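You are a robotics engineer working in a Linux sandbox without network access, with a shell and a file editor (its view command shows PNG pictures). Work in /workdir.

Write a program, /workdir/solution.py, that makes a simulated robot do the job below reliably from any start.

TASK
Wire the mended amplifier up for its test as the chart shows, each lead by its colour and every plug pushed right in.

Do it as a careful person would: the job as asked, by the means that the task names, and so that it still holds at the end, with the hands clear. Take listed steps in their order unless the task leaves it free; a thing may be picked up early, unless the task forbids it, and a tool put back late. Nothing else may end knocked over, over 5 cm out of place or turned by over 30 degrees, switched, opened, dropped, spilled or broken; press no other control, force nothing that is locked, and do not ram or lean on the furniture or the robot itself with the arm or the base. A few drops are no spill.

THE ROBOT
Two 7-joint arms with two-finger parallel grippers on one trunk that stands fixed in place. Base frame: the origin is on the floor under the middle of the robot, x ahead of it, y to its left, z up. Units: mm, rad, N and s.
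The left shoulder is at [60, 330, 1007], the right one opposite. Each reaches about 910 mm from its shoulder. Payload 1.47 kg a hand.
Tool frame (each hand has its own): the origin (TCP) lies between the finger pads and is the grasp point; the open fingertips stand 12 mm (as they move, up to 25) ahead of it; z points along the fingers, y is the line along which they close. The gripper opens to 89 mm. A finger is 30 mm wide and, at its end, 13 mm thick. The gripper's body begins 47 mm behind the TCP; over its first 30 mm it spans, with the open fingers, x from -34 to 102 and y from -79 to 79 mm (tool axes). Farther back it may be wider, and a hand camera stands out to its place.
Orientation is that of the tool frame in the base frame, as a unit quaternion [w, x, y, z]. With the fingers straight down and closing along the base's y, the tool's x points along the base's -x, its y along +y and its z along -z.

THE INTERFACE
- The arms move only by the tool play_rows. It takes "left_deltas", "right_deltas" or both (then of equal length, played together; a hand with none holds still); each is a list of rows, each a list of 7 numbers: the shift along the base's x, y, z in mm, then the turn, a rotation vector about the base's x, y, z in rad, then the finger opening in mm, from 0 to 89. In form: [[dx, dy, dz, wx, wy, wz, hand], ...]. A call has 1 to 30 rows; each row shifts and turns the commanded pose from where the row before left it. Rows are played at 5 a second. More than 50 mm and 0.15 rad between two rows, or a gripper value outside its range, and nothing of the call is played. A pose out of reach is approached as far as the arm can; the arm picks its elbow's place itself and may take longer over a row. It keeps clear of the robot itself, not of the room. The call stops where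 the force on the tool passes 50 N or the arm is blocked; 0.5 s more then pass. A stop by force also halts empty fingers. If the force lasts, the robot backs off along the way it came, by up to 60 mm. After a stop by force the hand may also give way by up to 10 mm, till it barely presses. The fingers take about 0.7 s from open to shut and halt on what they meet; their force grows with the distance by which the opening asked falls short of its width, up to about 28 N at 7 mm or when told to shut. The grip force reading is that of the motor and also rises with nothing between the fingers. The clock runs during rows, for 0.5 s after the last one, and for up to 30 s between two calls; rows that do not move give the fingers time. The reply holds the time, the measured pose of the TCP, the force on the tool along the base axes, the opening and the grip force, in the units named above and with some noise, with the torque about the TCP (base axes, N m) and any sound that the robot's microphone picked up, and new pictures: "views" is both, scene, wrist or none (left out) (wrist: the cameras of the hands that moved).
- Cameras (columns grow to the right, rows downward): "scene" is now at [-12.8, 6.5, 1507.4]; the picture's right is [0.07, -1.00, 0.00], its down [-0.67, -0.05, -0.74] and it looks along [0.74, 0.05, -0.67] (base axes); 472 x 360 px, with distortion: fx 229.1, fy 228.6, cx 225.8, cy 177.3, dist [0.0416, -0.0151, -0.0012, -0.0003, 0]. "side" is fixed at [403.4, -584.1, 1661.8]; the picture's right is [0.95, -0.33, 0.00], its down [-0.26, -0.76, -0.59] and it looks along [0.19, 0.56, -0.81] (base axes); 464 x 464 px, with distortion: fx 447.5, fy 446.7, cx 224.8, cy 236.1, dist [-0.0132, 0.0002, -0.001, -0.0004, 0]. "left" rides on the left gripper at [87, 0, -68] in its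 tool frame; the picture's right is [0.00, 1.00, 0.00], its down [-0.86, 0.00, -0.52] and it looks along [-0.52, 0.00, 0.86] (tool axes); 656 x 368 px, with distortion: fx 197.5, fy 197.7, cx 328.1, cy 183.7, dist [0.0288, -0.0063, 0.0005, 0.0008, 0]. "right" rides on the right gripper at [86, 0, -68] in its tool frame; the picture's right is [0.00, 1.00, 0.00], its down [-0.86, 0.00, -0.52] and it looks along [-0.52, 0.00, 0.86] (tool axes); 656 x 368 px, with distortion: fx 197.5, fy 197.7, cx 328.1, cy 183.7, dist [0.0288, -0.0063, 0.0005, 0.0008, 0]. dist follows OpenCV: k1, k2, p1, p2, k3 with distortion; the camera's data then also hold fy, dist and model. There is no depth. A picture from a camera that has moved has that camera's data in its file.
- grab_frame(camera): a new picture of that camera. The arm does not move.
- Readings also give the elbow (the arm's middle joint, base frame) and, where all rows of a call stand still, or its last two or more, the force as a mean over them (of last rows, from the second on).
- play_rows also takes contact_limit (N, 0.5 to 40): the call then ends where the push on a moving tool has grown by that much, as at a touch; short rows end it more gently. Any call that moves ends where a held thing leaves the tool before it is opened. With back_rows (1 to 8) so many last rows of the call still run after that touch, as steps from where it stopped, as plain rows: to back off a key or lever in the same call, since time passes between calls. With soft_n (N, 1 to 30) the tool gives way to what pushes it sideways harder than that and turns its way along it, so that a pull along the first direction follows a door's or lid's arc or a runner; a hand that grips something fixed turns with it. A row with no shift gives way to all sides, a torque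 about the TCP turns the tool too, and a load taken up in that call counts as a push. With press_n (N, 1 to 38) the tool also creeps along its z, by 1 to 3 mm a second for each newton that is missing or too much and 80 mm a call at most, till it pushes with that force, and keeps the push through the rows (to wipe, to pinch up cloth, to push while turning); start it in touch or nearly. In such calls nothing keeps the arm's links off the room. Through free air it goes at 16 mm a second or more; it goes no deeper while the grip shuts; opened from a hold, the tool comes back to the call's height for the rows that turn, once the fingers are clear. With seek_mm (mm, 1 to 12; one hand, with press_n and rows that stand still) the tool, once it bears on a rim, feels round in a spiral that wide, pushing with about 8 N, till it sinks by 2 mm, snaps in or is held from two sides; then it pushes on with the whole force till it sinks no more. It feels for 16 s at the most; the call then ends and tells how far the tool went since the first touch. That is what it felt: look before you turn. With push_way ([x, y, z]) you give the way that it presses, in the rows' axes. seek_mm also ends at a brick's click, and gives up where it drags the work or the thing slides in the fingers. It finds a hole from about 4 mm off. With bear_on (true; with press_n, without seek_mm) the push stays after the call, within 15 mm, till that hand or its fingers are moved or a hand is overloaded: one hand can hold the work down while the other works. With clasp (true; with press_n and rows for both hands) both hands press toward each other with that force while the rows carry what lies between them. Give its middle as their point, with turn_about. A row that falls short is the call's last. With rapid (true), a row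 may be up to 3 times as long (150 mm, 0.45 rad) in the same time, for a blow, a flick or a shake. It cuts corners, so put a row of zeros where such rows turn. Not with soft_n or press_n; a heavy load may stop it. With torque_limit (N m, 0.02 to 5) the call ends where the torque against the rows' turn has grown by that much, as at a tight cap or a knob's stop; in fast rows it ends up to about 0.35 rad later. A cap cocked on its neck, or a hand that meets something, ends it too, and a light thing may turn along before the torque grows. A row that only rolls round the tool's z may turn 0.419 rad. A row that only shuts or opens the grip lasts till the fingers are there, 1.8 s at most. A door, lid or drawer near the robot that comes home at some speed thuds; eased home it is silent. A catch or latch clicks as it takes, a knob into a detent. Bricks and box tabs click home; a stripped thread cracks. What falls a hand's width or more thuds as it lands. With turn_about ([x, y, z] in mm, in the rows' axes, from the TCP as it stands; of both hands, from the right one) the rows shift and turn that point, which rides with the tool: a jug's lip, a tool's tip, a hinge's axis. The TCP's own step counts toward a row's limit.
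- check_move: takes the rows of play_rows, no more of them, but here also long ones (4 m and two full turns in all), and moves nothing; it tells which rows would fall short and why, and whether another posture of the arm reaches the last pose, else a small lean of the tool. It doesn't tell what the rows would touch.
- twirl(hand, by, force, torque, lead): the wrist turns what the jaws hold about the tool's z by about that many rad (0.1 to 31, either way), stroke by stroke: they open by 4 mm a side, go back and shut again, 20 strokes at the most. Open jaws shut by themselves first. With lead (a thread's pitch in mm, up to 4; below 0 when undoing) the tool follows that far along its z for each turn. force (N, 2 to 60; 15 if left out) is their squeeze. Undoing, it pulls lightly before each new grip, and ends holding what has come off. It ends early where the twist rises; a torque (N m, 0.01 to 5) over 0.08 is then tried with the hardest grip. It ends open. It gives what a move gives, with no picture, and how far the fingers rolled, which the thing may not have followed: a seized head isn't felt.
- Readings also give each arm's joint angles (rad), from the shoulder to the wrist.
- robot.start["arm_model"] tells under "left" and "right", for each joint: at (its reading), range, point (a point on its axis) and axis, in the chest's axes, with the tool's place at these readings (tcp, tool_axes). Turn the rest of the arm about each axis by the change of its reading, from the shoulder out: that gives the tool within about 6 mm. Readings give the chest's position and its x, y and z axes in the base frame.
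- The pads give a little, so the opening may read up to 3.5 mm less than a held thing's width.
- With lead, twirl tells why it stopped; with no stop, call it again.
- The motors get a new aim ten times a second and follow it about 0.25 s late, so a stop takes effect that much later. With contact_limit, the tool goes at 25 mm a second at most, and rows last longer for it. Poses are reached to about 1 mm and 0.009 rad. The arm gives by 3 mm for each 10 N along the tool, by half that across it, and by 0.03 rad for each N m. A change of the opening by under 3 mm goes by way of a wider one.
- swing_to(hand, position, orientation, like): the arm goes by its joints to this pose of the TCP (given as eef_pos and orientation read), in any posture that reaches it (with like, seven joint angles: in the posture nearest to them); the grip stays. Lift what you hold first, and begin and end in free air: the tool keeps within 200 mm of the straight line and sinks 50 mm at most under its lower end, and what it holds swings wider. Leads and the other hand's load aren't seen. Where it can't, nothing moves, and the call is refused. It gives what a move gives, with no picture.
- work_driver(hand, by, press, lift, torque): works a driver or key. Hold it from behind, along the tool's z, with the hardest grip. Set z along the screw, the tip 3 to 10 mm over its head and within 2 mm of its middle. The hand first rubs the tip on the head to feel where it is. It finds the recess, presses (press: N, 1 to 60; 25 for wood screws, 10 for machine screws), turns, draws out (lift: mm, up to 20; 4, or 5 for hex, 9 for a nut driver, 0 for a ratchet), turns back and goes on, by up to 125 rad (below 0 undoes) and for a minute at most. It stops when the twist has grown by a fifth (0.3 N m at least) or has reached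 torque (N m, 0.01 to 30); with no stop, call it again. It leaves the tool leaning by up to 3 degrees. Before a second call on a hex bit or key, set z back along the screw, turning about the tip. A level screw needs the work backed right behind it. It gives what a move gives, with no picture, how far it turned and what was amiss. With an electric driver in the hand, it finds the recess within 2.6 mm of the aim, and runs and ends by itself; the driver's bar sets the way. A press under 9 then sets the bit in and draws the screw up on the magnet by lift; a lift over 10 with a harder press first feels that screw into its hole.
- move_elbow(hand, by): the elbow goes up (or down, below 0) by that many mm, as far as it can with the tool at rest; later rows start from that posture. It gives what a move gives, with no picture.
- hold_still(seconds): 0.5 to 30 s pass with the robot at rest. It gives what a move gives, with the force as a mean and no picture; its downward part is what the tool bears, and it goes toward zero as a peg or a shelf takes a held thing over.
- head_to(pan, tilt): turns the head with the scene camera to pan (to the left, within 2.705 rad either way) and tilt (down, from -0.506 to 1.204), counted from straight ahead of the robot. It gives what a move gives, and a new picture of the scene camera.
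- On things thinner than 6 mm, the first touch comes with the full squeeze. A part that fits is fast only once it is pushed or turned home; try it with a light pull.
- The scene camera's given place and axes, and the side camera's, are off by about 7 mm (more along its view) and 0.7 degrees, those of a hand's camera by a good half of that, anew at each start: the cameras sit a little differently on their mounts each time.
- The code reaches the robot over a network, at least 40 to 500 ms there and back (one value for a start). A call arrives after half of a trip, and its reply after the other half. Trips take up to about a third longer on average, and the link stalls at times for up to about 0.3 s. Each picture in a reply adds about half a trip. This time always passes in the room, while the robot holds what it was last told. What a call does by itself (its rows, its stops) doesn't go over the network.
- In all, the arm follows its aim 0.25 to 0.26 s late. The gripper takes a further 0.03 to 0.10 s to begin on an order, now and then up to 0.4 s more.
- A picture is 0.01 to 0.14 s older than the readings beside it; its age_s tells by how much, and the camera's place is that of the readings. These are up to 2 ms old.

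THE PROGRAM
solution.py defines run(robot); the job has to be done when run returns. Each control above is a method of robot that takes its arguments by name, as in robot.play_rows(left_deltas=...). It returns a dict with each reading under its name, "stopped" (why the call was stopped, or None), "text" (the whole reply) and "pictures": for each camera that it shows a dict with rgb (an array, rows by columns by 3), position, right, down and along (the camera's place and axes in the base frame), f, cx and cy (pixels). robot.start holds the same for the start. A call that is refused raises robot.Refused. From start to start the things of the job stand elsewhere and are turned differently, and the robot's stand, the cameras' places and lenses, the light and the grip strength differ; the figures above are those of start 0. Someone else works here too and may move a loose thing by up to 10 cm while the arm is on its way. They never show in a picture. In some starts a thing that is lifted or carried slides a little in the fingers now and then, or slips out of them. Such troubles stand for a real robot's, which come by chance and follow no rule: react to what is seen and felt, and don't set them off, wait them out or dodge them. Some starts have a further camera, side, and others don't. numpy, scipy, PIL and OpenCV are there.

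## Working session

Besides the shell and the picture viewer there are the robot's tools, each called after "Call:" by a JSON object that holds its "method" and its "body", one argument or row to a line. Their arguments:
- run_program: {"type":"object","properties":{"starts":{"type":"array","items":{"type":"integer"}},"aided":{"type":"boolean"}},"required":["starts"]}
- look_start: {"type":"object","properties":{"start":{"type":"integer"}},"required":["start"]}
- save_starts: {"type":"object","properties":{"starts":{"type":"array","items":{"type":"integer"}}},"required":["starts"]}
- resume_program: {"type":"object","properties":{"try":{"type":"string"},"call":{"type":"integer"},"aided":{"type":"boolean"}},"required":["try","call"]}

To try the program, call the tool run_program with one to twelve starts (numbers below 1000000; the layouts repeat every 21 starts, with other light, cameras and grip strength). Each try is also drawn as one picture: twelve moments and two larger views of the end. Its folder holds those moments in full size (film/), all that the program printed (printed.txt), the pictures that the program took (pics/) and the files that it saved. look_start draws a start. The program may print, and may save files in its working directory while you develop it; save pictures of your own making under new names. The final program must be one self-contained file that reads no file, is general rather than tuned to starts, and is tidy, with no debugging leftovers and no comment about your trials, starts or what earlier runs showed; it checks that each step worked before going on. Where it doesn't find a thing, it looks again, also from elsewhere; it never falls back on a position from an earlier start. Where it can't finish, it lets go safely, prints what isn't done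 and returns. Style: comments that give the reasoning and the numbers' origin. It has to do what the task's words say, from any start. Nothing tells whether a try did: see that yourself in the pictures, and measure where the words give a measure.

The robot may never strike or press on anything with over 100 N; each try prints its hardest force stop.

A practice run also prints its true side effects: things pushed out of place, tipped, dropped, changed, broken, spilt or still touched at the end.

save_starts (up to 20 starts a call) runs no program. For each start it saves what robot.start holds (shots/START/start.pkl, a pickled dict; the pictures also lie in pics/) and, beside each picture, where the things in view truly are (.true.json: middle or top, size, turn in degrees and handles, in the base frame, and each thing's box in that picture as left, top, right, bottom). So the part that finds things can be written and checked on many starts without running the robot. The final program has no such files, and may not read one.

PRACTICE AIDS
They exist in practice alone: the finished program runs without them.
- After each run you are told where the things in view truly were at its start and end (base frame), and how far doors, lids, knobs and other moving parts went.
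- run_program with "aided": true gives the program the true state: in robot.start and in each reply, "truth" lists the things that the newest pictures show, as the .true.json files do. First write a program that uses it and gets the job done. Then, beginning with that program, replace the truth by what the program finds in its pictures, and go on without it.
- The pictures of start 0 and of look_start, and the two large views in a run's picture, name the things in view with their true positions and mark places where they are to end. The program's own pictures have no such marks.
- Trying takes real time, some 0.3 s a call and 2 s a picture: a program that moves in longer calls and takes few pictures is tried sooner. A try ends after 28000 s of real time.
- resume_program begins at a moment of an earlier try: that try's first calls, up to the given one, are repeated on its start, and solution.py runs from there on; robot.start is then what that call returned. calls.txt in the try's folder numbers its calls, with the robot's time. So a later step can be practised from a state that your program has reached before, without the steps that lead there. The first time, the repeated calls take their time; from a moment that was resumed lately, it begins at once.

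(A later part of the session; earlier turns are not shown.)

```bash
cd /workdir && ls && cat b.sh mk.sh && wc -l src/* && cat src/a_base.py
```

```text
__pycache__
b.sh
dev.py
e1.py
e2.py
e3.py
e4.py
e5.py
geo.py
kin.py
mk.sh
off.py
pics
pics.py
runs
shots
show.py
solution.py
src
start0
survey6.pkl
t1.py
t10.py
t2.py
t3.py
t4.py
t5.py
t6.py
t7.py
t8.py
t9.py
v
cd /workdir; ./mk.sh src/a_base.py src/b_bench.py src/c_leads.py src/d_arm.py src/e_job.py src/dbg.py ${1:-e5.py}; python3 -m py_compile solution.py; date
#!/bin/bash
cat "$@" > /workdir/solution.py
  161 src/a_base.py
  135 src/b_bench.py
  148 src/c_leads.py
  104 src/d_arm.py
   31 src/dbg.py
  233 src/e_job.py
  812 total
"""Wire the amplifier up for its test as the chart shows."""
import functools
import itertools

import cv2
import numpy as np
from scipy.optimize import least_squares
from scipy.spatial.transform import Rotation

HANDS = ("left", "right")
SIDE = {"left": 1.0, "right": -1.0}
UP = np.array([0.0, 0.0, 1.0])


class Trouble(Exception):
    """A step did not work out; the caller may try it again in another way."""


# ---------------------------------------------------------------- geometry

def vec(*values):
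    return np.array(values, float)


def norm(v):
    return float(np.linalg.norm(v))


def turn(rotvec):
    return Rotation.from_rotvec(rotvec).as_matrix()


def turn_of(matrix):
    return Rotation.from_matrix(matrix).as_rotvec()


def about_z(degrees):
    return turn(UP * np.radians(degrees))


def heading(degrees):
    return about_z(degrees)[:, 0]


def bearing(v):
    return float(np.degrees(np.arctan2(v[1], v[0])))


def wrap(degrees):
    return (degrees + 180.0) % 360.0 - 180.0


def tool_axes(yaw, lean):
    """The hand's axes. With no lean the fingers point down and the camera looks along
    the heading `yaw`; a lean tips the fingers that way too, which lowers the camera."""
    return about_z(yaw) @ turn([0.0, -np.radians(lean), 0.0]) @ np.diag([-1.0, 1.0, -1.0])


def box_corners(low, high):
    return np.array(list(itertools.product(*zip(low, high))), float)


def peak(scores):
    """Row and column of the highest score, refined by a parabola; None at the border."""
    i, j = np.unravel_index(np.argmax(scores), scores.shape)
    if not (0 < i < scores.shape[0] - 1 and 0 < j < scores.shape[1] - 1):
        return None

    def vertex(a, b, c):
        return 0.5 * (a - c) / min(a - 2 * b + c, -1e-9)

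    return i + vertex(*scores[i - 1:i + 2, j]), j + vertex(*scores[i, j - 1:j + 2])


# ---------------------------------------------------------------- cameras

class View:
    """One picture of a hand camera, with the error of its mount taken out."""

    def __init__(self, picture, hand, pose, opening):
        self.hand, self.pose, self.opening = hand, pose, opening
        self.rgb = np.asarray(picture["rgb"], np.uint8)
        self.told_position = np.array(picture["position"], float)
        self.told_axes = np.array([picture[k] for k in ("right", "down", "along")], float).T
        self.focal = vec(picture["f"], picture.get("fy", picture["f"]))
        self.middle = vec(picture["cx"], picture["cy"])
        self.lens = np.array(picture.get("dist", np.zeros(5)), float)
        self.mount(np.zeros(6))

    def mount(self, error):
        """Apply a mount error: shift (mm) and turn (mrad) in the camera's own axes."""
        self.position = self.told_position + self.told_axes @ error[:3]
        self.axes = self.told_axes @ turn(error[3:] * 1e-3)
        return self

    def pixels(self, points):
        """Where points show. What lies behind or far beside the camera lands off the picture."""
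        p = (np.asarray(points, float) - self.position) @ self.axes
        depth = np.maximum(p[..., 2], np.hypot(p[..., 0], p[..., 1]) / 2.4 + 1e-6)
        x, y = p[..., 0] / depth, p[..., 1] / depth
        k1, k2, p1, p2, k3 = self.lens
        rr = x * x + y * y
        gain = 1 + rr * (k1 + rr * (k2 + rr * k3))
        u = x * gain + 2 * p1 * x * y + p2 * (rr + 2 * x * x)
        v = y * gain + 2 * p2 * x * y + p1 * (rr + 2 * y * y)
        return np.stack([u, v], -1) * self.focal + self.middle

    def rays(self, pixels):
        matrix = np.diag([*self.focal, 1.0])
        matrix[:2, 2] = self.middle
        flat = cv2.undistortPointsIter(np.asarray(pixels, float).reshape(-1, 1, 2), matrix, self.lens,
                                       None, None, (cv2.TERM_CRITERIA_COUNT, 20, 0)).reshape(-1, 2)
        return np.c_[flat, np.ones(len(flat))] @ self.axes.T

    def at_height(self, pixels, z):
        rays = self.rays(pixels)
        return self.position + rays * ((z - self.position[2]) / rays[:, 2])[:, None]

    def mm_per_pixel(self, point):
        return float((point - self.position) @ self.axes[:, 2] / self.focal[0])

    def outline(self, points, mask=None):
        """Paint the convex outline of points into a mask of the picture's size."""
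        mask = np.zeros(self.rgb.shape[:2], np.uint8) if mask is None else mask
        cv2.fillConvexPoly(mask, cv2.convexHull(np.round(self.pixels(points)).astype(np.int32)), 1)
        return mask

    def own_hand(self):
        """Mask of what the hand hides from its own camera."""
        position, axes = self.pose
        mask = np.zeros(self.rgb.shape[:2], np.uint8)
        for low, high in gripper_boxes(self.opening)[:-1]:
            self.outline(position + box_corners(low, high) @ axes.T, mask)
        return cv2.dilate(mask, np.ones((5, 5), np.uint8))

    def sample(self, points, image=None):
        """The picture (or a map made from it) at the places where a grid of points shows."""
        uv = self.pixels(points).astype(np.float32)
        return cv2.remap(self.rgb if image is None else image, uv[..., 0], uv[..., 1], cv2.INTER_LINEAR)


def level_grid(middle, half_x, half_y, step, yaw=0.0):
    """Points of a level rectangle; rows run along the heading `yaw`, columns across it."""
    along, across = np.meshgrid(np.arange(-round(half_x / step), round(half_x / step) + 1) * step,
                                np.arange(-round(half_y / step), round(half_y / step) + 1) * step,
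                                indexing="ij")
    return middle + along[..., None] * heading(yaw) + across[..., None] * heading(yaw + 90)


def gripper_boxes(opening):
    """The hand as boxes in its own frame: fingers, their links, the body and last the camera.
    The fingers ride on 55 mm links, so their tips go from 12 mm (open) to 25 mm ahead."""
    gap = opening / 2
    tip = -30 + np.sqrt(55.0 ** 2 - (gap - 9) ** 2)
    boxes = []
    for s in (-1, 1):
        boxes.append(((-15, s * gap, tip - 42), (15, s * (gap + 13), tip)))
        boxes.append(((-17, s * min(gap + 2, 12), -50), (17, s * (gap + 36), tip - 38)))
    return boxes + [((-24, -72, -100), (24, 72, -47)), ((-34, -52, -150), (34, 52, -62)),
                    ((66, -19, -100), (102, 19, -60))]
```

```bash
cd /workdir && cat src/b_bench.py
```

```text
# ---------------------------------------------------------------- the instruments

# Measured in close pictures, in mm from the bench top under the middle of the amplifier's
# front row: back, left, up. Each instrument: its left side, its right side, its height.
CASES = {"generator": (263, 177, 48), "supply": (164, 76, 56), "amplifier": (64, -64, 42),
         "meter": (-75, -145, 38), "speaker": (-155, -255, 54)}
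CASE_FRONT, CASE_BACK = -25, 105
SHADES = {"generator": 0.5, "supply": 0.9, "amplifier": 0.18, "meter": 0.7, "speaker": 0.5}  # In green light.
# Each socket: its instrument, how far back and left it is, and whether its ring is red.
SOCKETS = {
    "generator OUT": ("generator", 0, 235, True), "generator COM": ("generator", 0, 205, False),
    "supply +12 V": ("supply", 0, 135, True), "supply 0 V": ("supply", 0, 105, False),
    "amplifier V+": ("amplifier", 45, 45, True), "amplifier GND": ("amplifier", 45, 15, False),
    "amplifier SPK+": ("amplifier", 45, -45, True), "amplifier IN": ("amplifier", 0, 45, True),
    "amplifier COM": ("amplifier", 0, 15, False), "amplifier SPK-": ("amplifier", 0, -45, False),
    "meter A": ("meter", 0, -95, True), "meter COM": ("meter", 0, -125, False),
    "speaker -": ("speaker", 0, -190, False), "speaker +": ("speaker", 0, -220, True)}
LAYOUT = {name: vec(back, left, CASES[case][2]) for name, (case, back, left, _) in SOCKETS.items()}


def find_socket(view, name, guess, reach):
    """The pixel of a socket that lies within `reach` mm of `guess`, or None.

    In green light every socket looks alike: a dark disc with pale rings 2.3 to 3.3 mm and
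    7 to 8 mm from its middle. The rings give the truest middle; the disc against its case
    serves where a soft lens has blurred them away."""
    u, v = view.pixels(guess)
    ray = guess - view.position
    height, width = view.rgb.shape[:2]
    if not (10 < u < width - 10 and 10 < v < height - 10) or -ray[2] < 0.45 * norm(ray):
        return None
    step, half = 0.25, 10.0
    radius = np.linalg.norm(level_grid(np.zeros(3), half, half, step), axis=-1)
    zones = np.digitize(radius, [2.3, 3.3, 7.0, 8.1])
    patch = view.sample(level_grid(guess, reach + half, reach + half, step), view.rgb[..., 1].astype(np.float32))
    for shades, blur, rim, least in (([0, 1, 0, 1, 0], 0.7, 7.9, 0.7),
                                     ([0.05, 0.5, 0.12, 0.6, SHADES[SOCKETS[name][0]]], 1.3, 8.8, 0.85)):
        drawing = cv2.GaussianBlur(np.float32(shades)[zones], (0, 0), blur * norm(ray) / view.focal[0] / step)
        scores = cv2.matchTemplate(patch, drawing, cv2.TM_CCOEFF_NORMED, mask=np.float32(radius < rim))
        scores = np.nan_to_num(scores, posinf=0.0, neginf=0.0)
        at = peak(scores)
        if at is not None and scores.max() > least:
            return view.pixels(guess + vec(at[0] * step - reach, at[1] * step - reach, 0))
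    return None


class Bench:
    """Where the instruments stand, and how each hand camera really sits on its mount."""

    def __init__(self):
        self.origin, self.yaw = None, 0.0
        self.mounts = {hand: np.zeros(6) for hand in HANDS}
        self.offsets = {name: np.zeros(3) for name in SOCKETS}
        self.sightings = []

    @property
    def top(self):
        return self.origin[2]

    def place(self, local):
        return self.origin + np.asarray(local, float) @ about_z(self.yaw).T

    def local(self, points):
        return (np.asarray(points, float) - self.origin) @ about_z(self.yaw)

    def socket(self, name):
        return self.place(LAYOUT[name]) + self.offsets[name]

    def recognise(self, view):
        """Find the row by its seven red sockets. Any two red spots, taken for two of them,
        fix its place, turn and height; the guess that explains the most spots wins."""
        rgb = view.rgb.astype(np.float32) + 8
        red = (rgb[..., 0] > 1.9 * np.maximum(rgb[..., 1], rgb[..., 2])).astype(np.uint8)
        _, _, stats, spots = cv2.connectedComponentsWithStats(red)
        spots = spots[(stats[:, 4] >= 10) & (stats[:, 2:4].max(1) < 30)]
        if len(spots) < 5:
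            return False
        rays = view.rays(spots)
        slopes = rays[:, :2] / -np.minimum(rays[:, 2:], -1e-3)
        reds = np.array([LAYOUT[name] for name in SOCKETS if SOCKETS[name][3]])
        best = (0.0, None, None)
        for a, b in itertools.combinations(reds, 2):
            for i, j in itertools.permutations(range(len(spots)), 2):
                drop = 300.0
                for _ in range(3):
                    span = slopes[i] * (drop - a[2]) - slopes[j] * (drop - b[2])
                    drop = a[2] + (drop - a[2]) * norm((a - b)[:2]) / max(norm(span), 1e-6)
                yaw = wrap(bearing(span) - bearing(a - b))
                if abs(yaw) > 45 or not 120 < drop < 600:
                    continue
                origin = view.position + vec(*slopes[i] * (drop - a[2]), a[2] - drop) - about_z(yaw) @ a
                shown = view.pixels(origin + reds @ about_z(yaw).T)
                misses = np.linalg.norm(shown[:, None] - spots, axis=-1).min(1)
                score = np.exp(-(misses / 4) ** 2).sum()
                if score > best[0]:
                    best = (score, origin, yaw)
        if best[0] < 4.2:
            return False
        _, self.origin, self.yaw = best
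        return True

    def sight(self, view, reach, names=SOCKETS):
        """Note the sockets that a picture shows; their number is returned."""
        view.mount(self.mounts[view.hand])
        found = {name: find_socket(view, name, self.socket(name), reach) for name in names}
        found = {name: pixel for name, pixel in found.items() if pixel is not None}
        if found:
            self.sightings.append((view, found))
        return len(found)

    def adjust(self):
        """Fit the row's place and both mounts to all sightings. Seen with the hand turned
        different ways, a mount's error shifts the sockets differently and so gives itself
        away. Weights: a sighting is good to 0.15 px; a mount is off by some 4 mm and 7 mrad."""
        names = list(SOCKETS)
        spread = np.r_[np.tile([4, 4, 4, 7, 7, 7], 2), np.full(3 * len(names), 1.0)]

        def adopt(x):
            self.origin, self.yaw = x[:3].copy(), x[3]
            self.mounts = dict(zip(HANDS, x[4:16].reshape(2, 6).copy()))
            self.offsets = dict(zip(names, x[16:].reshape(-1, 3).copy()))

        def misses(x):
            adopt(x)
            axes = about_z(self.yaw)
            places = {name: self.origin + axes @ LAYOUT[name] + self.offsets[name] for name in names}
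            errors = [(view.mount(self.mounts[view.hand]).pixels([places[name] for name in found])
                       - list(found.values())).ravel() / 0.15 for view, found in self.sightings]
            return np.concatenate(errors + [x[4:] / spread])

        first = np.r_[self.origin, self.yaw, *self.mounts.values(), *self.offsets.values()]
        fit = least_squares(misses, first, loss="soft_l1", f_scale=2.0, xtol=1e-5, ftol=1e-5)
        return 0.15 * float(np.median(np.abs(misses(fit.x)[:-len(spread)])))
```

```bash
cd /workdir && cat src/c_leads.py src/d_arm.py
```

```text
# ---------------------------------------------------------------- the leads

MAT = ((-165, -575), (190, 593))  # Corners of the mat as far back as the chart, in bench axes.
# Hue of each lead against the mat, in degrees. White and black go by brightness instead.
HUES = {"red": 5, "yellow": 55, "green": 132, "blue": -144, "purple": -72}
COLOURS = (*HUES, "white", "black")
# A plug, measured in close pictures: its radius along its axis, counted forward from the
# shoulder where the pin comes out. From behind: cable, cone and body.
PLUG_RADIUS, PIN_LENGTH = 5.5, 15.0
PLUG_PROFILE = ((-54, -39, -38, -27.5, -27, 0), (1.8, 1.8, 2.2, 4.2, PLUG_RADIUS, PLUG_RADIUS))
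ALONG, ASIDE = np.meshgrid(np.arange(-50, 12.1), np.arange(-9, 9.1), indexing="ij")


@functools.lru_cache(maxsize=None)
def plug_outline(slant, blur):
    """A plug as it shows on a sheet through its axis, to a camera `slant` degrees off that axis.
    Each ring of the plug shows as an ellipse; together they make its outline."""
    rings = np.arange(-54, 0.1, 0.5)
    gaps = np.hypot((ALONG[..., None] - rings) * np.tan(np.radians(min(slant, 76))), ASIDE[..., None])
    return np.clip(0.5 - (gaps - np.interp(rings, *PLUG_PROFILE)).min(-1) / blur, 0, 1)


def colour_strength(ratio, colour):
    """How strongly each pixel has this colour, from its log ratio to a grey ground.
    A lead of that colour gives 0.4 to 1.4."""
    r, g, b = np.moveaxis(ratio, -1, 0)
    tint = (2 * r - g - b) / np.sqrt(6) + 1j * (g - b) / np.sqrt(2)
    if colour in HUES:
        tint = tint * np.exp(-1j * np.radians(HUES[colour]))
        strength = tint.real - 3 * np.maximum(np.abs(tint.imag) - 0.15 * tint.real - 0.02, 0)
    else:
        level = (r + g + b) / 3
        strength = np.minimum(level if colour == "white" else -level - 0.15, 0.6)
        strength -= 5 * np.maximum(np.abs(tint) - 0.2, 0)
    # Closing fills the gleam that runs down a plug's back.
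    return cv2.morphologyEx(np.maximum(strength, 0).astype(np.float32), cv2.MORPH_CLOSE,
                            cv2.getStructuringElement(cv2.MORPH_ELLIPSE, (5, 5)))


class Look:
    """A picture of the bench, sorted into the leads' colours."""

    def __init__(self, view, bench):
        self.view, self.bench = view.mount(bench.mounts[view.hand]), bench
        self.hidden = view.own_hand()
        for left, right, height in CASES.values():
            view.outline(bench.place(box_corners((CASE_FRONT, right, 0), (CASE_BACK, left, height))), self.hidden)
        self.ratio = self.against_mat()
        self.open, self.strengths = (1 - self.hidden).astype(np.float32), {}

    def against_mat(self):
        """The log ratio of each pixel to the bare mat around it, which is free of the light's
        colour and of soft shadows. The mat's colour is found by leaving out what differs."""
        (front, right), (back, left) = MAT
        corners = np.array([(front, right, 0), (back, right, 0), (back, left, 0), (front, left, 0)])
        rim = np.linspace(corners, np.roll(corners, -1, 0), 40, axis=1).reshape(-1, 3)
        sight = np.zeros_like(self.hidden)
        cv2.fillPoly(sight, [np.round(self.view.pixels(self.bench.place(rim))).astype(np.int32)], 1)
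        sight = sight > self.hidden
        log = np.log(self.view.rgb.astype(np.float32) + 10)
        if sight.sum() < 100:
            return np.zeros_like(log)
        tint = log - log.mean(-1, keepdims=True)
        grey = sight & (np.linalg.norm(tint - np.median(tint[sight], 0), axis=-1) < 0.1)
        bare, usual = grey, np.median(log[sight], 0)
        for spread, tolerance in ((16, 0.4), (10, 0.2), (7, 0.2)):
            weight = bare.astype(np.float32)
            mat = cv2.GaussianBlur(log * weight[..., None], (0, 0), spread) + 1e-3 * usual
            mat /= cv2.GaussianBlur(weight, (0, 0), spread)[..., None] + 1e-3
            bare = grey & (np.linalg.norm(log - mat, axis=-1) < tolerance)
        return log - mat

    def strength(self, colour):
        """Two maps of the picture: how strong the colour is, and what is not hidden."""
        if colour not in self.strengths:
            self.strengths[colour] = np.dstack([colour_strength(self.ratio, colour) * self.open, self.open])
        return self.strengths[colour]

    def misfit(self, plug):
        """Seen less expected outline of a plug, and how much of the plug is in sight."""
        ray = plug.middle - self.view.position
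        across = np.cross(plug.axis, ray)
        slant = np.degrees(np.arctan2(norm(across), abs(plug.axis @ ray)))
        expected = plug_outline(4 * round(slant / 4), 1 + round(2 * self.view.mm_per_pixel(plug.middle)) / 2)
        sheet = plug.shoulder + ALONG[..., None] * plug.axis + ASIDE[..., None] * across / norm(across)
        seen, sight = np.moveaxis(self.view.sample(sheet, self.strength(plug.colour)), -1, 0)
        in_sight = (sight * expected).sum() / expected.sum()
        sight = sight * ((ALONG < 0) | (np.abs(ASIDE) > 3))  # The bare pin may look any colour.
        level = max((seen * expected ** 4).sum() / max((sight * expected ** 4).sum(), 1), 0.35)
        misses = (np.clip(seen / level * 2 - 0.5, 0, 1) - expected) * sight / np.sqrt((expected ** 2).sum())
        return misses.ravel(), in_sight

    def score(self, plug):
        """1 for a perfect match. Plugs give over 0.85; cables and the bench's edge under 0.75."""
        misses, in_sight = self.misfit(plug)
        return in_sight - misses @ misses / max(in_sight, 0.1)

    def plugs(self, colour, least):
        """The plugs of a colour that lie on the bench, the surest first."""
        (front, right), (back, left) = MAT
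        grid = level_grid(self.bench.place(((front + back) / 2, (left + right) / 2, PLUG_RADIUS)),
                          (back - front) / 2 + 15, (left - right) / 2 + 15, 1.0, self.bench.yaw)
        flat = np.minimum(self.view.sample(grid, self.strength(colour))[..., 0], 1.0)
        # A plug's body fills a small square, unlike a cable, and leaves a large one mostly bare.
        body = cv2.morphologyEx(flat, cv2.MORPH_OPEN, np.ones((6, 6), np.uint8))
        body = cv2.GaussianBlur(body, (0, 0), 3) - 2 * cv2.blur(body, (61, 61))
        body[np.linalg.norm(grid - self.view.position, axis=-1) > 420] = 0
        found = []
        for _ in range(8):
            i, j = np.unravel_index(np.argmax(body), body.shape)
            if body[i, j] < 0.15:
                break
            cv2.circle(body, (int(j), int(i)), 16, 0, -1)
            plug = max((Plug(colour, grid[i, j], yaw) for yaw in range(0, 360, 20)), key=self.score).fitted([self])
            found.append(max(plug, Plug(colour, plug.middle, plug.yaw + 180).fitted([self]), key=lambda p: p.score))
        return distinct(plug for plug in found if plug.score > least)


class Plug:
    """A loose plug. Its pin points along the heading `yaw` and `dip` degrees down."""

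    def __init__(self, colour, middle, yaw, dip=0.0):
        self.colour, self.middle, self.yaw, self.dip, self.score = colour, middle, yaw, dip, 0.0
        self.axis = heading(yaw) * np.cos(np.radians(dip)) - UP * np.sin(np.radians(dip))
        self.shoulder = middle + 15 * self.axis

    def fitted(self, looks):
        """The plug near this one that fits the pictures best. Height and dip need two."""
        # The unknowns are counted from 100, which makes the trial steps 0.5 mm and 2 degrees.
        def moved(x):
            dx, dy, turned, dz, dipped = np.r_[x - 100, 0, 0][:5]
            return Plug(self.colour, self.middle + vec(dx, dy, dz), self.yaw + 4 * turned, self.dip + 4 * dipped)

        plug = moved(least_squares(lambda x: np.concatenate([look.misfit(moved(x))[0] for look in looks]),
                                   np.full(3 if len(looks) == 1 else 5, 100.0),
                                   diff_step=0.005, max_nfev=12 * len(looks), xtol=1e-3 / len(looks) ** 2).x)
        plug.score = float(np.mean([look.score(plug) for look in looks]))
        return plug


def distinct(plugs):
    kept = []
    for plug in sorted(plugs, key=lambda p: -p.score):
        if all(norm(plug.middle - other.middle) > 18 for other in kept):
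            kept.append(plug)
    return kept

# ---------------------------------------------------------------- the arms

class Arm:
    """One arm. Its aim is kept as a place, a yaw and a lean (see tool_axes)."""

    def __init__(self, robot, hand):
        self.robot, self.hand, self.reply = robot, hand, robot.start
        self.shoulder = vec(60, 330 * SIDE[hand], 1007)
        self.grip = min(89.0, self.read("grip_width"))
        self.aim_here()

    def read(self, what):
        return self.reply[f"{self.hand}_{what}"]

    @property
    def pose(self):
        w, x, y, z = self.read("orientation")
        return np.array(self.read("eef_pos"), float), Rotation.from_quat([x, y, z, w]).as_matrix()

    def aim_here(self):
        """Take the measured pose for the aim, as the robot does after a stop."""
        self.position, self.axes = self.pose
        yaw = bearing(self.axes[:, 1]) - 90
        self.lean = float(np.degrees(np.arctan2(self.axes[:, 2] @ heading(yaw), -self.axes[2, 2])))
        middle = self.free_yaw(self.position) + SIDE[self.hand] * np.degrees(self.read("joint angles")[6])
        self.yaw = middle + wrap(yaw - middle)

    def free_yaw(self, position):
        """The yaw at which the last joint is in the middle of its range: the camera then
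        looks back at the shoulder. The hand can turn nearly half a turn from it either way."""
        return bearing(position - self.shoulder) + 180

    def rows_to(self, stops, step):
        """Rows through stops of (place, yaw, lean); None keeps the value."""
        rows, position, axes, yaw, lean = [], self.position, self.axes, self.yaw, self.lean
        for place, new_yaw, new_lean in stops:
            place = position if place is None else np.asarray(place, float)
            new_lean = lean if new_lean is None else new_lean
            if new_yaw is None:
                new_yaw = yaw
            else:
                new_yaw = self.free_yaw(place) + wrap(new_yaw - self.free_yaw(place))
            count = int(max(1, np.ceil(norm(place - position) / step),
                            np.ceil(np.hypot(new_yaw - yaw, new_lean - lean) / 7.8)))
            for t in np.arange(1, count + 1) / count:
                new_axes = tool_axes(yaw + t * (new_yaw - yaw), lean + t * (new_lean - lean))
                rows.append([*(place - position) / count, *turn_of(new_axes @ axes.T), self.grip])
                axes = new_axes
            position, yaw, lean = place, new_yaw, new_lean
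        return rows, (position, axes, yaw, lean)

    def play(self, rows, **options):
        rows = [[float(value) for value in row] for row in rows]
        self.reply = self.robot.play_rows(**{self.hand + "_deltas": rows}, **options)
        return self.reply

    def go(self, *stops, step=40.0, rest=0, **options):
        """Move through the stops; False if the arm was stopped or fell short."""
        rows, aim = self.rows_to(stops, step)
        rows += [[0, 0, 0, 0, 0, 0, self.grip]] * rest
        for first in range(0, len(rows), 30):
            self.play(rows[first:first + 30], **options)
            if self.reply["stopped"]:
                self.aim_here()
                return False
        position, axes = self.pose
        if "out of reach" in self.reply["text"] and (
                norm(position - aim[0]) > 4 or norm(turn_of(axes @ aim[1].T)) > 0.03):
            self.aim_here()
            return False
        self.position, self.axes, self.yaw, self.lean = aim
        return True

    def reach_left(self, position, axes):
        """How much farther the arm could stretch at this pose. Upper arm and forearm span
        645 mm; the wrist is 247 mm behind the TCP and 76 mm to one side of the tool's axis."""
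        span = position - 247 * axes[:, 2] - self.shoulder
        along = span @ axes[:, 2]
        return 645 - np.hypot(along, np.sqrt(max(span @ span - along ** 2, 0)) - 76)

    def swing(self, place, yaw, lean):
        """Go there by the joints, which also brings the arm back to an easy posture."""
        x, y, z, w = Rotation.from_matrix(tool_axes(yaw, lean)).as_quat()
        roll = -SIDE[self.hand] * np.radians(wrap(self.free_yaw(place) - yaw))
        try:
            self.reply = self.robot.swing_to(
                hand=self.hand, position=[float(v) for v in place], orientation=[w, x, y, z],
                like=[0.6, 0.1, -0.5, 1.9, 0.1, 1.1, float(-roll)])
        except self.robot.Refused as refusal:
            print("refused", refusal)
            return self.go((place, yaw, lean))
        self.aim_here()
        return not self.reply["stopped"]

    def set_grip(self, opening):
        self.grip = opening
        self.play([[0, 0, 0, 0, 0, 0, opening]] * 2)
        return self.read("grip_width")

    def picture(self):
        picture = self.robot.grab_frame(camera=self.hand)["pictures"][self.hand]
        return View(picture, self.hand, self.pose, self.read("grip_width"))
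```

```bash
cd /workdir && cat src/e_job.py src/dbg.py e5.py off.py pics.py
```

```text
# ---------------------------------------------------------------- the job

CHART = {"red": ("amplifier V+", "supply +12 V"), "blue": ("amplifier SPK+", "meter A"),
         "black": ("amplifier GND", "supply 0 V"), "yellow": ("amplifier IN", "generator OUT"),
         "green": ("amplifier COM", "generator COM"), "purple": ("amplifier SPK-", "speaker -"),
         "white": ("meter COM", "speaker +")}
LEAN = 10.0
TRAVEL = 180.0
CAMERA = vec(87, 0, -68)


def grip_pose(plug, lean):
    axes = tool_axes(plug.yaw, lean)
    foot = plug.shoulder - 18 * plug.axis + UP * (15 * abs(np.sin(np.radians(lean))) - PLUG_RADIUS)
    return foot - 25 * axes[:, 2], axes


class Job:
    def __init__(self, robot):
        self.robot, self.bench = robot, Bench()
        self.arms = {hand: Arm(robot, hand) for hand in HANDS}
        self.filled, self.places, self.busy = {}, {}, set(HANDS)
        self.grid = self.litter = None

    def park(self, arm):
        place = vec(350, 460 * SIDE[arm.hand], 1060)
        arm.grip = 89.0
        if arm.position[2] < 1000:
            arm.go((vec(*arm.position[:2], 1000), None, None))
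        arm.swing(place, arm.free_yaw(place), 0)
        self.busy.discard(arm.hand)

    def use(self, hand):
        for other in self.busy - {hand}:
            self.park(self.arms[other])
        self.busy.add(hand)
        return self.arms[hand]

    def hand_for(self, place):
        return "left" if place[1] > 0 else "right"

    def travel(self, arm, place, yaw, lean, rest=0):
        z = max(self.bench.top + TRAVEL, place[2])
        stops = [(vec(*arm.position[:2], z), None, None)] if arm.position[2] < self.bench.top + TRAVEL - 5 else []
        stops += [(vec(*place[:2], z), yaw, lean)] + [(place, None, None)] * bool(z > place[2])
        if not arm.go(*stops, rest=rest):
            raise Trouble("the arm did not get there")

    def note(self, look):
        sight = (look.view.sample(self.grid, look.open) > 0.99) & (np.linalg.norm(self.grid - look.view.position, axis=-1) < 400)
        for colour in COLOURS:
            self.litter[colour][sight] = look.view.sample(self.grid, colour_strength(look.ratio, colour))[sight] > 0.35

    def look_at(self, place, hand=None):
        arm = self.use(hand or self.hand_for(place))
        yaw = self.bench.yaw + 180
        arm.grip = 89.0
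        self.travel(arm, vec(*place[:2], self.bench.top + 275) - tool_axes(yaw, -20) @ CAMERA, yaw, -20, rest=2)
        look = Look(arm.picture(), self.bench)
        self.note(look)
        return look

    def survey(self):
        bench, views = self.bench, []
        for hand in HANDS:
            arm, side = self.use(hand), SIDE[hand]
            arm.go((vec(580, 100 * side, 940), 0, 0), rest=2)
            views.append(arm.picture())
            if bench.origin is None and not bench.recognise(views[-1]):
                raise Trouble("no instruments")
            bench.sight(views[-1], 14), bench.adjust()
            for local, yaw, lean in (((-20, 390 * side, 190), 180, -20), ((-70, 110 * side, 140), 180, -25),
                                     ((-110, 60 * side, 140), 180, -75)):
                arm.go((bench.place(local), bench.yaw + yaw, lean), rest=2)
                views.append(arm.picture())
                bench.sight(views[-1], 14), bench.adjust()
        self.park(arm)
        self.grid = level_grid(bench.place((10, 10, 2)), 176, 584, 2.0, bench.yaw)
        self.litter = {colour: np.zeros(self.grid.shape[:2], bool) for colour in COLOURS}
        looks = [Look(view, bench) for i, view in enumerate(views) if i % 4 != 3]
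        for look in looks:
            self.note(look)
        for colour in COLOURS:
            plugs = distinct(plug for look in looks for plug in look.plugs(colour))
            self.places[colour] = plugs[0].middle
            0 and print(colour, [(p.middle, round(p.yaw), float(round(p.score, 2))) for p in plugs[:3]])
        print("bench", bench.origin, bench.yaw)

    def clutter(self, middle, yaw, half_x, half_y, but=None):
        local = (self.grid - middle) @ about_z(yaw)
        inside = (np.abs(local[..., 0]) < half_x) & (np.abs(local[..., 1]) < half_y)
        return 4.0 * sum((self.litter[c] & inside).sum() for c in COLOURS if c != but)

    def clearance(self, position, axes, opening):
        points = np.concatenate([np.stack(np.meshgrid(*[np.linspace(a, b, 5) for a, b in zip(low, high)]), -1).reshape(-1, 3)
                                 for low, high in gripper_boxes(opening)])
        local = self.bench.local(position + points @ axes.T)
        boxes = [((CASE_FRONT, right, -10), (CASE_BACK, left, height)) for left, right, height in CASES.values()]
        boxes += [(LAYOUT[name] - (6, 6, 0), LAYOUT[name] + (6, 6, 40)) for name in self.filled]
        return min(np.linalg.norm(np.maximum(np.maximum(np.array(low) - local, local - high), 0), axis=-1).min()
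                   for low, high in boxes)

    def pick(self, arm, plug, colour, lean):
        for _ in range(3):
            position, axes = grip_pose(plug, lean)
            arm.grip = 22.0
            hover = position + 65 * UP
            if norm(arm.position - hover) < 40:
                arm.go((hover, plug.yaw, lean), rest=2)
            else:
                self.travel(arm, hover, plug.yaw, lean, rest=2)
            near = [p for p in Look(arm.picture(), self.bench).plugs(colour, 0.72) if norm(p.middle - plug.middle) < 25]
            if not near:
                raise Trouble("the plug is not where it was seen")
            moved, turned = norm(near[0].shoulder - plug.shoulder), abs(wrap(near[0].yaw - plug.yaw))
            print(f"   hover: moved {near[0].shoulder - plug.shoulder} turned {turned:.0f} score {near[0].score:.2f}")
            plug = near[0]
            if moved < 8 and turned < 12:
                break
        position, axes = grip_pose(plug, lean)
        arm.go((position + 7 * UP, plug.yaw, lean), step=15, rest=1)
        arm.go((position - 4 * UP, None, None), step=1.5, contact_limit=3)
        tip = arm.pose[0][2] - position[2]
        width = arm.set_grip(0.0)
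        at, axes = arm.pose
        shoulder = axes.T @ (plug.shoulder + UP * (min(tip, 1.0) - 0.2) - at)
        shoulder[1] = 0
        print(f"   grip: touch {tip:.1f} width {width} shoulder {shoulder}")
        if not 10 < width < 13:
            arm.set_grip(22.0)
            arm.go((arm.position + 65 * UP, None, None))
            raise Trouble("no plug in the fingers")
        return shoulder

    def carry(self, arm, *stops, step=25.0, rest=0):
        if not arm.go(*stops, step=step, rest=rest) or arm.read("grip_width") < 9:
            raise Trouble("carry: " + str(arm.reply["stopped"]))

    def lay_spot(self, colour, first, second):
        def cost(spot):
            side = np.sign(spot[1] - LAYOUT[first][1])
            place = self.bench.place(spot)
            return (self.clutter(place, self.bench.yaw, 35, 55, colour) + abs(spot[0] + 125) +
                    abs(abs(spot[1] - LAYOUT[first][1]) - 190) + 60 * (side != np.sign(LAYOUT[second][1] - LAYOUT[first][1])))
        spots = [vec(x, LAYOUT[first][1] + y, 0) for x in range(-135, -100, 10) for y in (*range(-210, -100, 20), *range(110, 220, 20))]
        return min(spots, key=cost)

    def insert(self, arm, shoulder, name):
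        bench = self.bench
        yaw, lean = bench.yaw + 180, LEAN - 90
        axes = tool_axes(yaw, lean)
        seat = lambda: bench.socket(name) - axes @ shoulder
        self.carry(arm, (seat() + 75 * UP - 30 * heading(bench.yaw), yaw, lean), rest=2)
        view = arm.picture().mount(bench.mounts[arm.hand])
        seen = {n: find_socket(view, bench.socket(n), 5) for n in SOCKETS if norm(LAYOUT[n] - LAYOUT[name]) < 160}
        seen = [view.at_height(p, bench.socket(n)[2])[0] - bench.socket(n) for n, p in seen.items() if p is not None]
        print("   sockets", len(seen), np.median(seen, 0) if seen else None)
        self.carry(arm, (seat() + 60 * UP, None, None), (seat() + 23 * UP, None, None), step=15, rest=2)
        off = seat() + 23 * UP - arm.pose[0]
        arm.go((arm.position + vec(off[0], off[1], -18), None, None), step=1.5, contact_limit=5)
        left = arm.pose[0][2] - seat()[2]
        print(f"   entry: off {off} left {left:.1f} F {arm.read('force')} {arm.reply['stopped']}")
        if left > 11.5:
            arm.play([[0, 0, 0, 0, 0, 0, 0]] * 2, press_n=16, seek_mm=6, push_way=[0, 0, -1])
            arm.aim_here()
            print("   seek:", arm.reply["text"].split("\n")[0], arm.pose[0] - seat())
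        arm.go((vec(*arm.position[:2], seat()[2] - 18), None, None), step=2, contact_limit=16)
        left = arm.pose[0][2] - seat()[2]
        snap = "snap" in arm.reply["text"]
        print(f"   push: left {left:.1f} snap {snap} F {arm.read('force')}")
        if left > 6:
            raise Trouble("the plug did not go in")
        arm.go((vec(*arm.position[:2], arm.pose[0][2] + 0.5), None, None), rest=2)
        print("   rest F", arm.read("force"))
        arm.set_grip(18.0)
        arm.go((arm.position + 8 * UP - 45 * heading(bench.yaw), None, None), step=12)
        arm.go((arm.position + 30 * UP - 110 * heading(bench.yaw), None, None), step=25, rest=2)
        arm.picture()

    def choose(self, plugs, colour, socket):
        options = []
        for plug in plugs:
            position, axes = grip_pose(plug, LEAN)
            for arm in self.arms.values():
                across = -SIDE[arm.hand] * self.bench.socket(socket)[1]
                reach = min(arm.reach_left(position, axes), arm.reach_left(position + 150 * UP, axes) + 10)
                room = self.clearance(position, axes, 22)
                print(f'      option {arm.hand} reach {reach:.0f} room {room:.0f}')
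                if reach > 10 and across < 150 and room > 1:
                    options.append((self.clutter(plug.middle, plug.yaw, 25, 26, colour) + across / 3 + max(0, 60 - reach) +
                                    3 * max(0, 20 - room), arm.hand, plug))
        if not options:
            raise Trouble("no plug within reach")
        return min(options, key=lambda o: o[0])[1:]

    def wire(self, colour):
        bench = self.bench
        first, second = CHART[colour]
        plugs = self.look_at(self.places[colour], self.hand_for(self.places[colour] + bench.socket(first))).plugs(colour, 0.8)
        print(colour, [(bench.local(p.middle), round(p.yaw), float(round(p.score, 2))) for p in plugs])
        hand, plug = self.choose(plugs, colour, first)
        arm = self.use(hand)
        shoulder = self.pick(arm, plug, colour, LEAN)
        spot = self.lay_spot(colour, first, second)
        side = np.sign(spot[1] - LAYOUT[first][1])
        here = bench.local(arm.position)
        print("   lay at", spot)
        hang = vec(-45, 0, 0)
        self.carry(arm, (arm.position + 110 * UP, None, None),
                   (bench.place((min(here[0], -60), here[1], 260)), bench.yaw + 180, -15),
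                   (bench.place((-110, here[1], 400)), None, -35),
                   (bench.place(spot + hang + 400 * UP), None, None), rest=3)
        self.carry(arm, (bench.place(spot + hang + 350 * UP), None, None),
                   (bench.place(spot + hang + (0, -side * 90, 240)), None, None),
                   (bench.place((spot[0] + hang[0] + 20, LAYOUT[first][1], 165)), None, -45))
        self.insert(arm, shoulder, first)
        self.filled[first] = colour
        self.park(arm)
        plugs = self.look_at(bench.place(spot + (50, 0, 0)), self.hand_for(bench.place(spot) + bench.socket(second))).plugs(colour, 0.8)
        print(colour, "second", [(bench.local(p.middle), round(p.yaw), float(round(p.score, 2))) for p in plugs])
        hand, plug = self.choose(plugs, colour, second)
        arm = self.use(hand)
        shoulder = self.pick(arm, plug, colour, LEAN)
        here, goal = bench.local(arm.position), LAYOUT[second]
        self.carry(arm, (bench.place((here[0] + 10, here[1] * 0.8 + 0.2 * LAYOUT[first][1], 110)), None, None),
                   (bench.place((-70, goal[1], 190)), bench.yaw + 180, 0),
                   (bench.place((40, goal[1], 190)), None, -50),
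                   (bench.place((90, goal[1], 150)), None, -60))
        self.insert(arm, shoulder, second)
        self.filled[second] = colour
        self.park(arm)

import pickle, time, os
np.set_printoptions(precision=1,suppress=True,linewidth=200)
class Spy:
    def __init__(s,robot,verbose=True,log='calls.log'):
        s.f=open(log,'w')
        s.r=robot; s.start=robot.start; s.Refused=robot.Refused; s.log=[('start',{},robot.start)]; s.n=0; s.verbose=verbose; s.t0=time.time()
    def __getattr__(s,name):
        f=getattr(s.r,name)
        def g(**k):
            t=time.time(); o=f(**k); s.n+=1
            s.log.append((name,k,o))
            if s.verbose:
                extra=[l for l in o['text'].split('\n') if not l.startswith(('left_','right_','time_s','chest','head pan','left joints','right joints','taken'))]
                opts={a:b for a,b in k.items() if not a.endswith('_deltas')}
                hs=[h for h in HANDS if h+'_deltas' in k or k.get('hand')==h]
                line=f"  #{s.n} {name[:5]} {opts if opts and name!='swing_to' else ''} real={time.time()-t:.1f}"
                if 'time_s' in o and name!='check_move':
                    line+=f" t={o['time_s']}"
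                    for h in hs: line+=f" {h[0]} n={len(k.get(h+'_deltas',[]))} p={o[h+'_eef_pos']} F={o[h+'_force']} w={o[h+'_grip_width']} gf={o[h+'_grasp_force']} q={np.array(o[h+'_joint angles'])}"
                print(line, *( ['>>',extra] if extra else []),file=s.f,flush=True)
            return o
        return g
    def save(s):
        pickle.dump(s.log,open('log.pkl','wb')); print('real time',round(time.time()-s.t0))

import builtins
_out=open('notes.txt','w')
def print(*a,**k):
    if 'file' in k: return builtins.print(*a,**k)
    builtins.print(*a,file=_out,flush=True)
def run(robot):
    robot=Spy(robot,log='calls.log'); job=Job(robot)
    try:
        job.survey()
        for c in list(CHART):
            try: job.wire(c)
            except Trouble as t:
                print('TROUBLE',t)
                for a in job.arms.values():
                    if a.hand in job.busy: job.park(a)
            job.look_at(job.bench.place((10,0,0)),'right')
    finally:
        robot.save()
import pickle,sys,os,glob,json
import numpy as np,cv2
np.set_printoptions(precision=2,suppress=True,linewidth=200)
def source(*fs):
    g={}
    exec(''.join(open('/workdir/src/'+f+'.py').read() for f in fs),g); return g
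def views(run,g):
    out=[]
    for d in pickle.load(open(f'/workdir/runs/{run}/views.pkl','rb')):
        v=g['View'].__new__(g['View']); v.__dict__.update(d); out.append(v)
    return out
def survey(run,g):
    vs=views(run,g); b=g['Bench'](); b.recognise(vs[0].mount(np.zeros(6)))
    for v in vs: b.sight(v,14); b.adjust()
    for v in vs: v.mount(b.mounts[v.hand])
    return b,vs
def montage(name,ims,cols,rgb=True):
    ims=[np.dstack([i]*3) if i.ndim==2 else i for i in ims]
    H=max(i.shape[0] for i in ims);W=max(i.shape[1] for i in ims)
    ims=[cv2.copyMakeBorder(i,0,H-i.shape[0]+2,0,W-i.shape[1]+2,0) for i in ims]
    while len(ims)%cols: ims.append(np.zeros_like(ims[0]))
    m=np.vstack([np.hstack(ims[i:i+cols]) for i in range(0,len(ims),cols)])
    cv2.imwrite('/workdir/v/'+name+'.png',m[:,:,::-1] if rgb else m)
def six(g):
    S=pickle.load(open('/workdir/survey6.pkl','rb')); out={}
    for s,(bd,vd) in S.items():
        b=g['Bench'](); b.__dict__.update(bd); vs=[]
        for d in vd:
            v=g['View'].__new__(g['View']); v.__dict__.update(d); vs.append(v)
        tr=pickle.load(open(f'/workdir/runs/006_start{s}/log.pkl','rb'))[0][2]['truth']
        out[s]=(b,vs,tr)
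    return out
def replay(run,g,nsurvey=8):
    """bench and {call number: (view, truth, kind)} from a Spy log"""
    from scipy.spatial.transform import Rotation as Ro
    L=pickle.load(open(f'/workdir/runs/{run}/log.pkl','rb')); prev=L[0][2]; out={}; b=g['Bench']()
    for n,(name,k,o) in enumerate(L):
        if 'left_eef_pos' in o: prev=o
        if name=='grab_frame' and k['camera'] in ('left','right'):
            h=k['camera']; w,x,y,z=prev[h+'_orientation']
            v=g['View'](o['pictures'][h],h,(np.array(prev[h+'_eef_pos']),Ro.from_quat([x,y,z,w]).as_matrix()),prev[h+'_grip_width'])
            out[n]=(v,o.get('truth',[]))
    f=f'/workdir/runs/{run}/bench.pkl'
    if os.path.exists(f): b.__dict__.update(pickle.load(open(f,'rb')))
    else:
        for v,_ in list(out.values())[:nsurvey]:
            if b.origin is None: b.recognise(v)
            b.sight(v,14); b.adjust()
        b.sightings=[]; pickle.dump(b.__dict__,open(f,'wb'))
    for v,_ in out.values(): v.mount(b.mounts[v.hand])
    return b,out
from off import *
# pics.py run call...  : pictures by Spy call number
run=sys.argv[1]; L=pickle.load(open(f'runs/{run}/log.pkl','rb')); ims=[]
for a in sys.argv[2:]:
    if a.startswith('@'): run=a[1:]; L=pickle.load(open(f'runs/{run}/log.pkl','rb')); continue
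    n=int(a)
    while not L[n][2].get('pictures'): n+=1
    im=np.array(list(L[n][2]['pictures'].values())[-1]['rgb'],np.uint8).copy(); cv2.putText(im,f'{run} #{n}',(5,18),0,0.6,(255,255,0),1); ims.append(im)
montage('a',ims,2)
```

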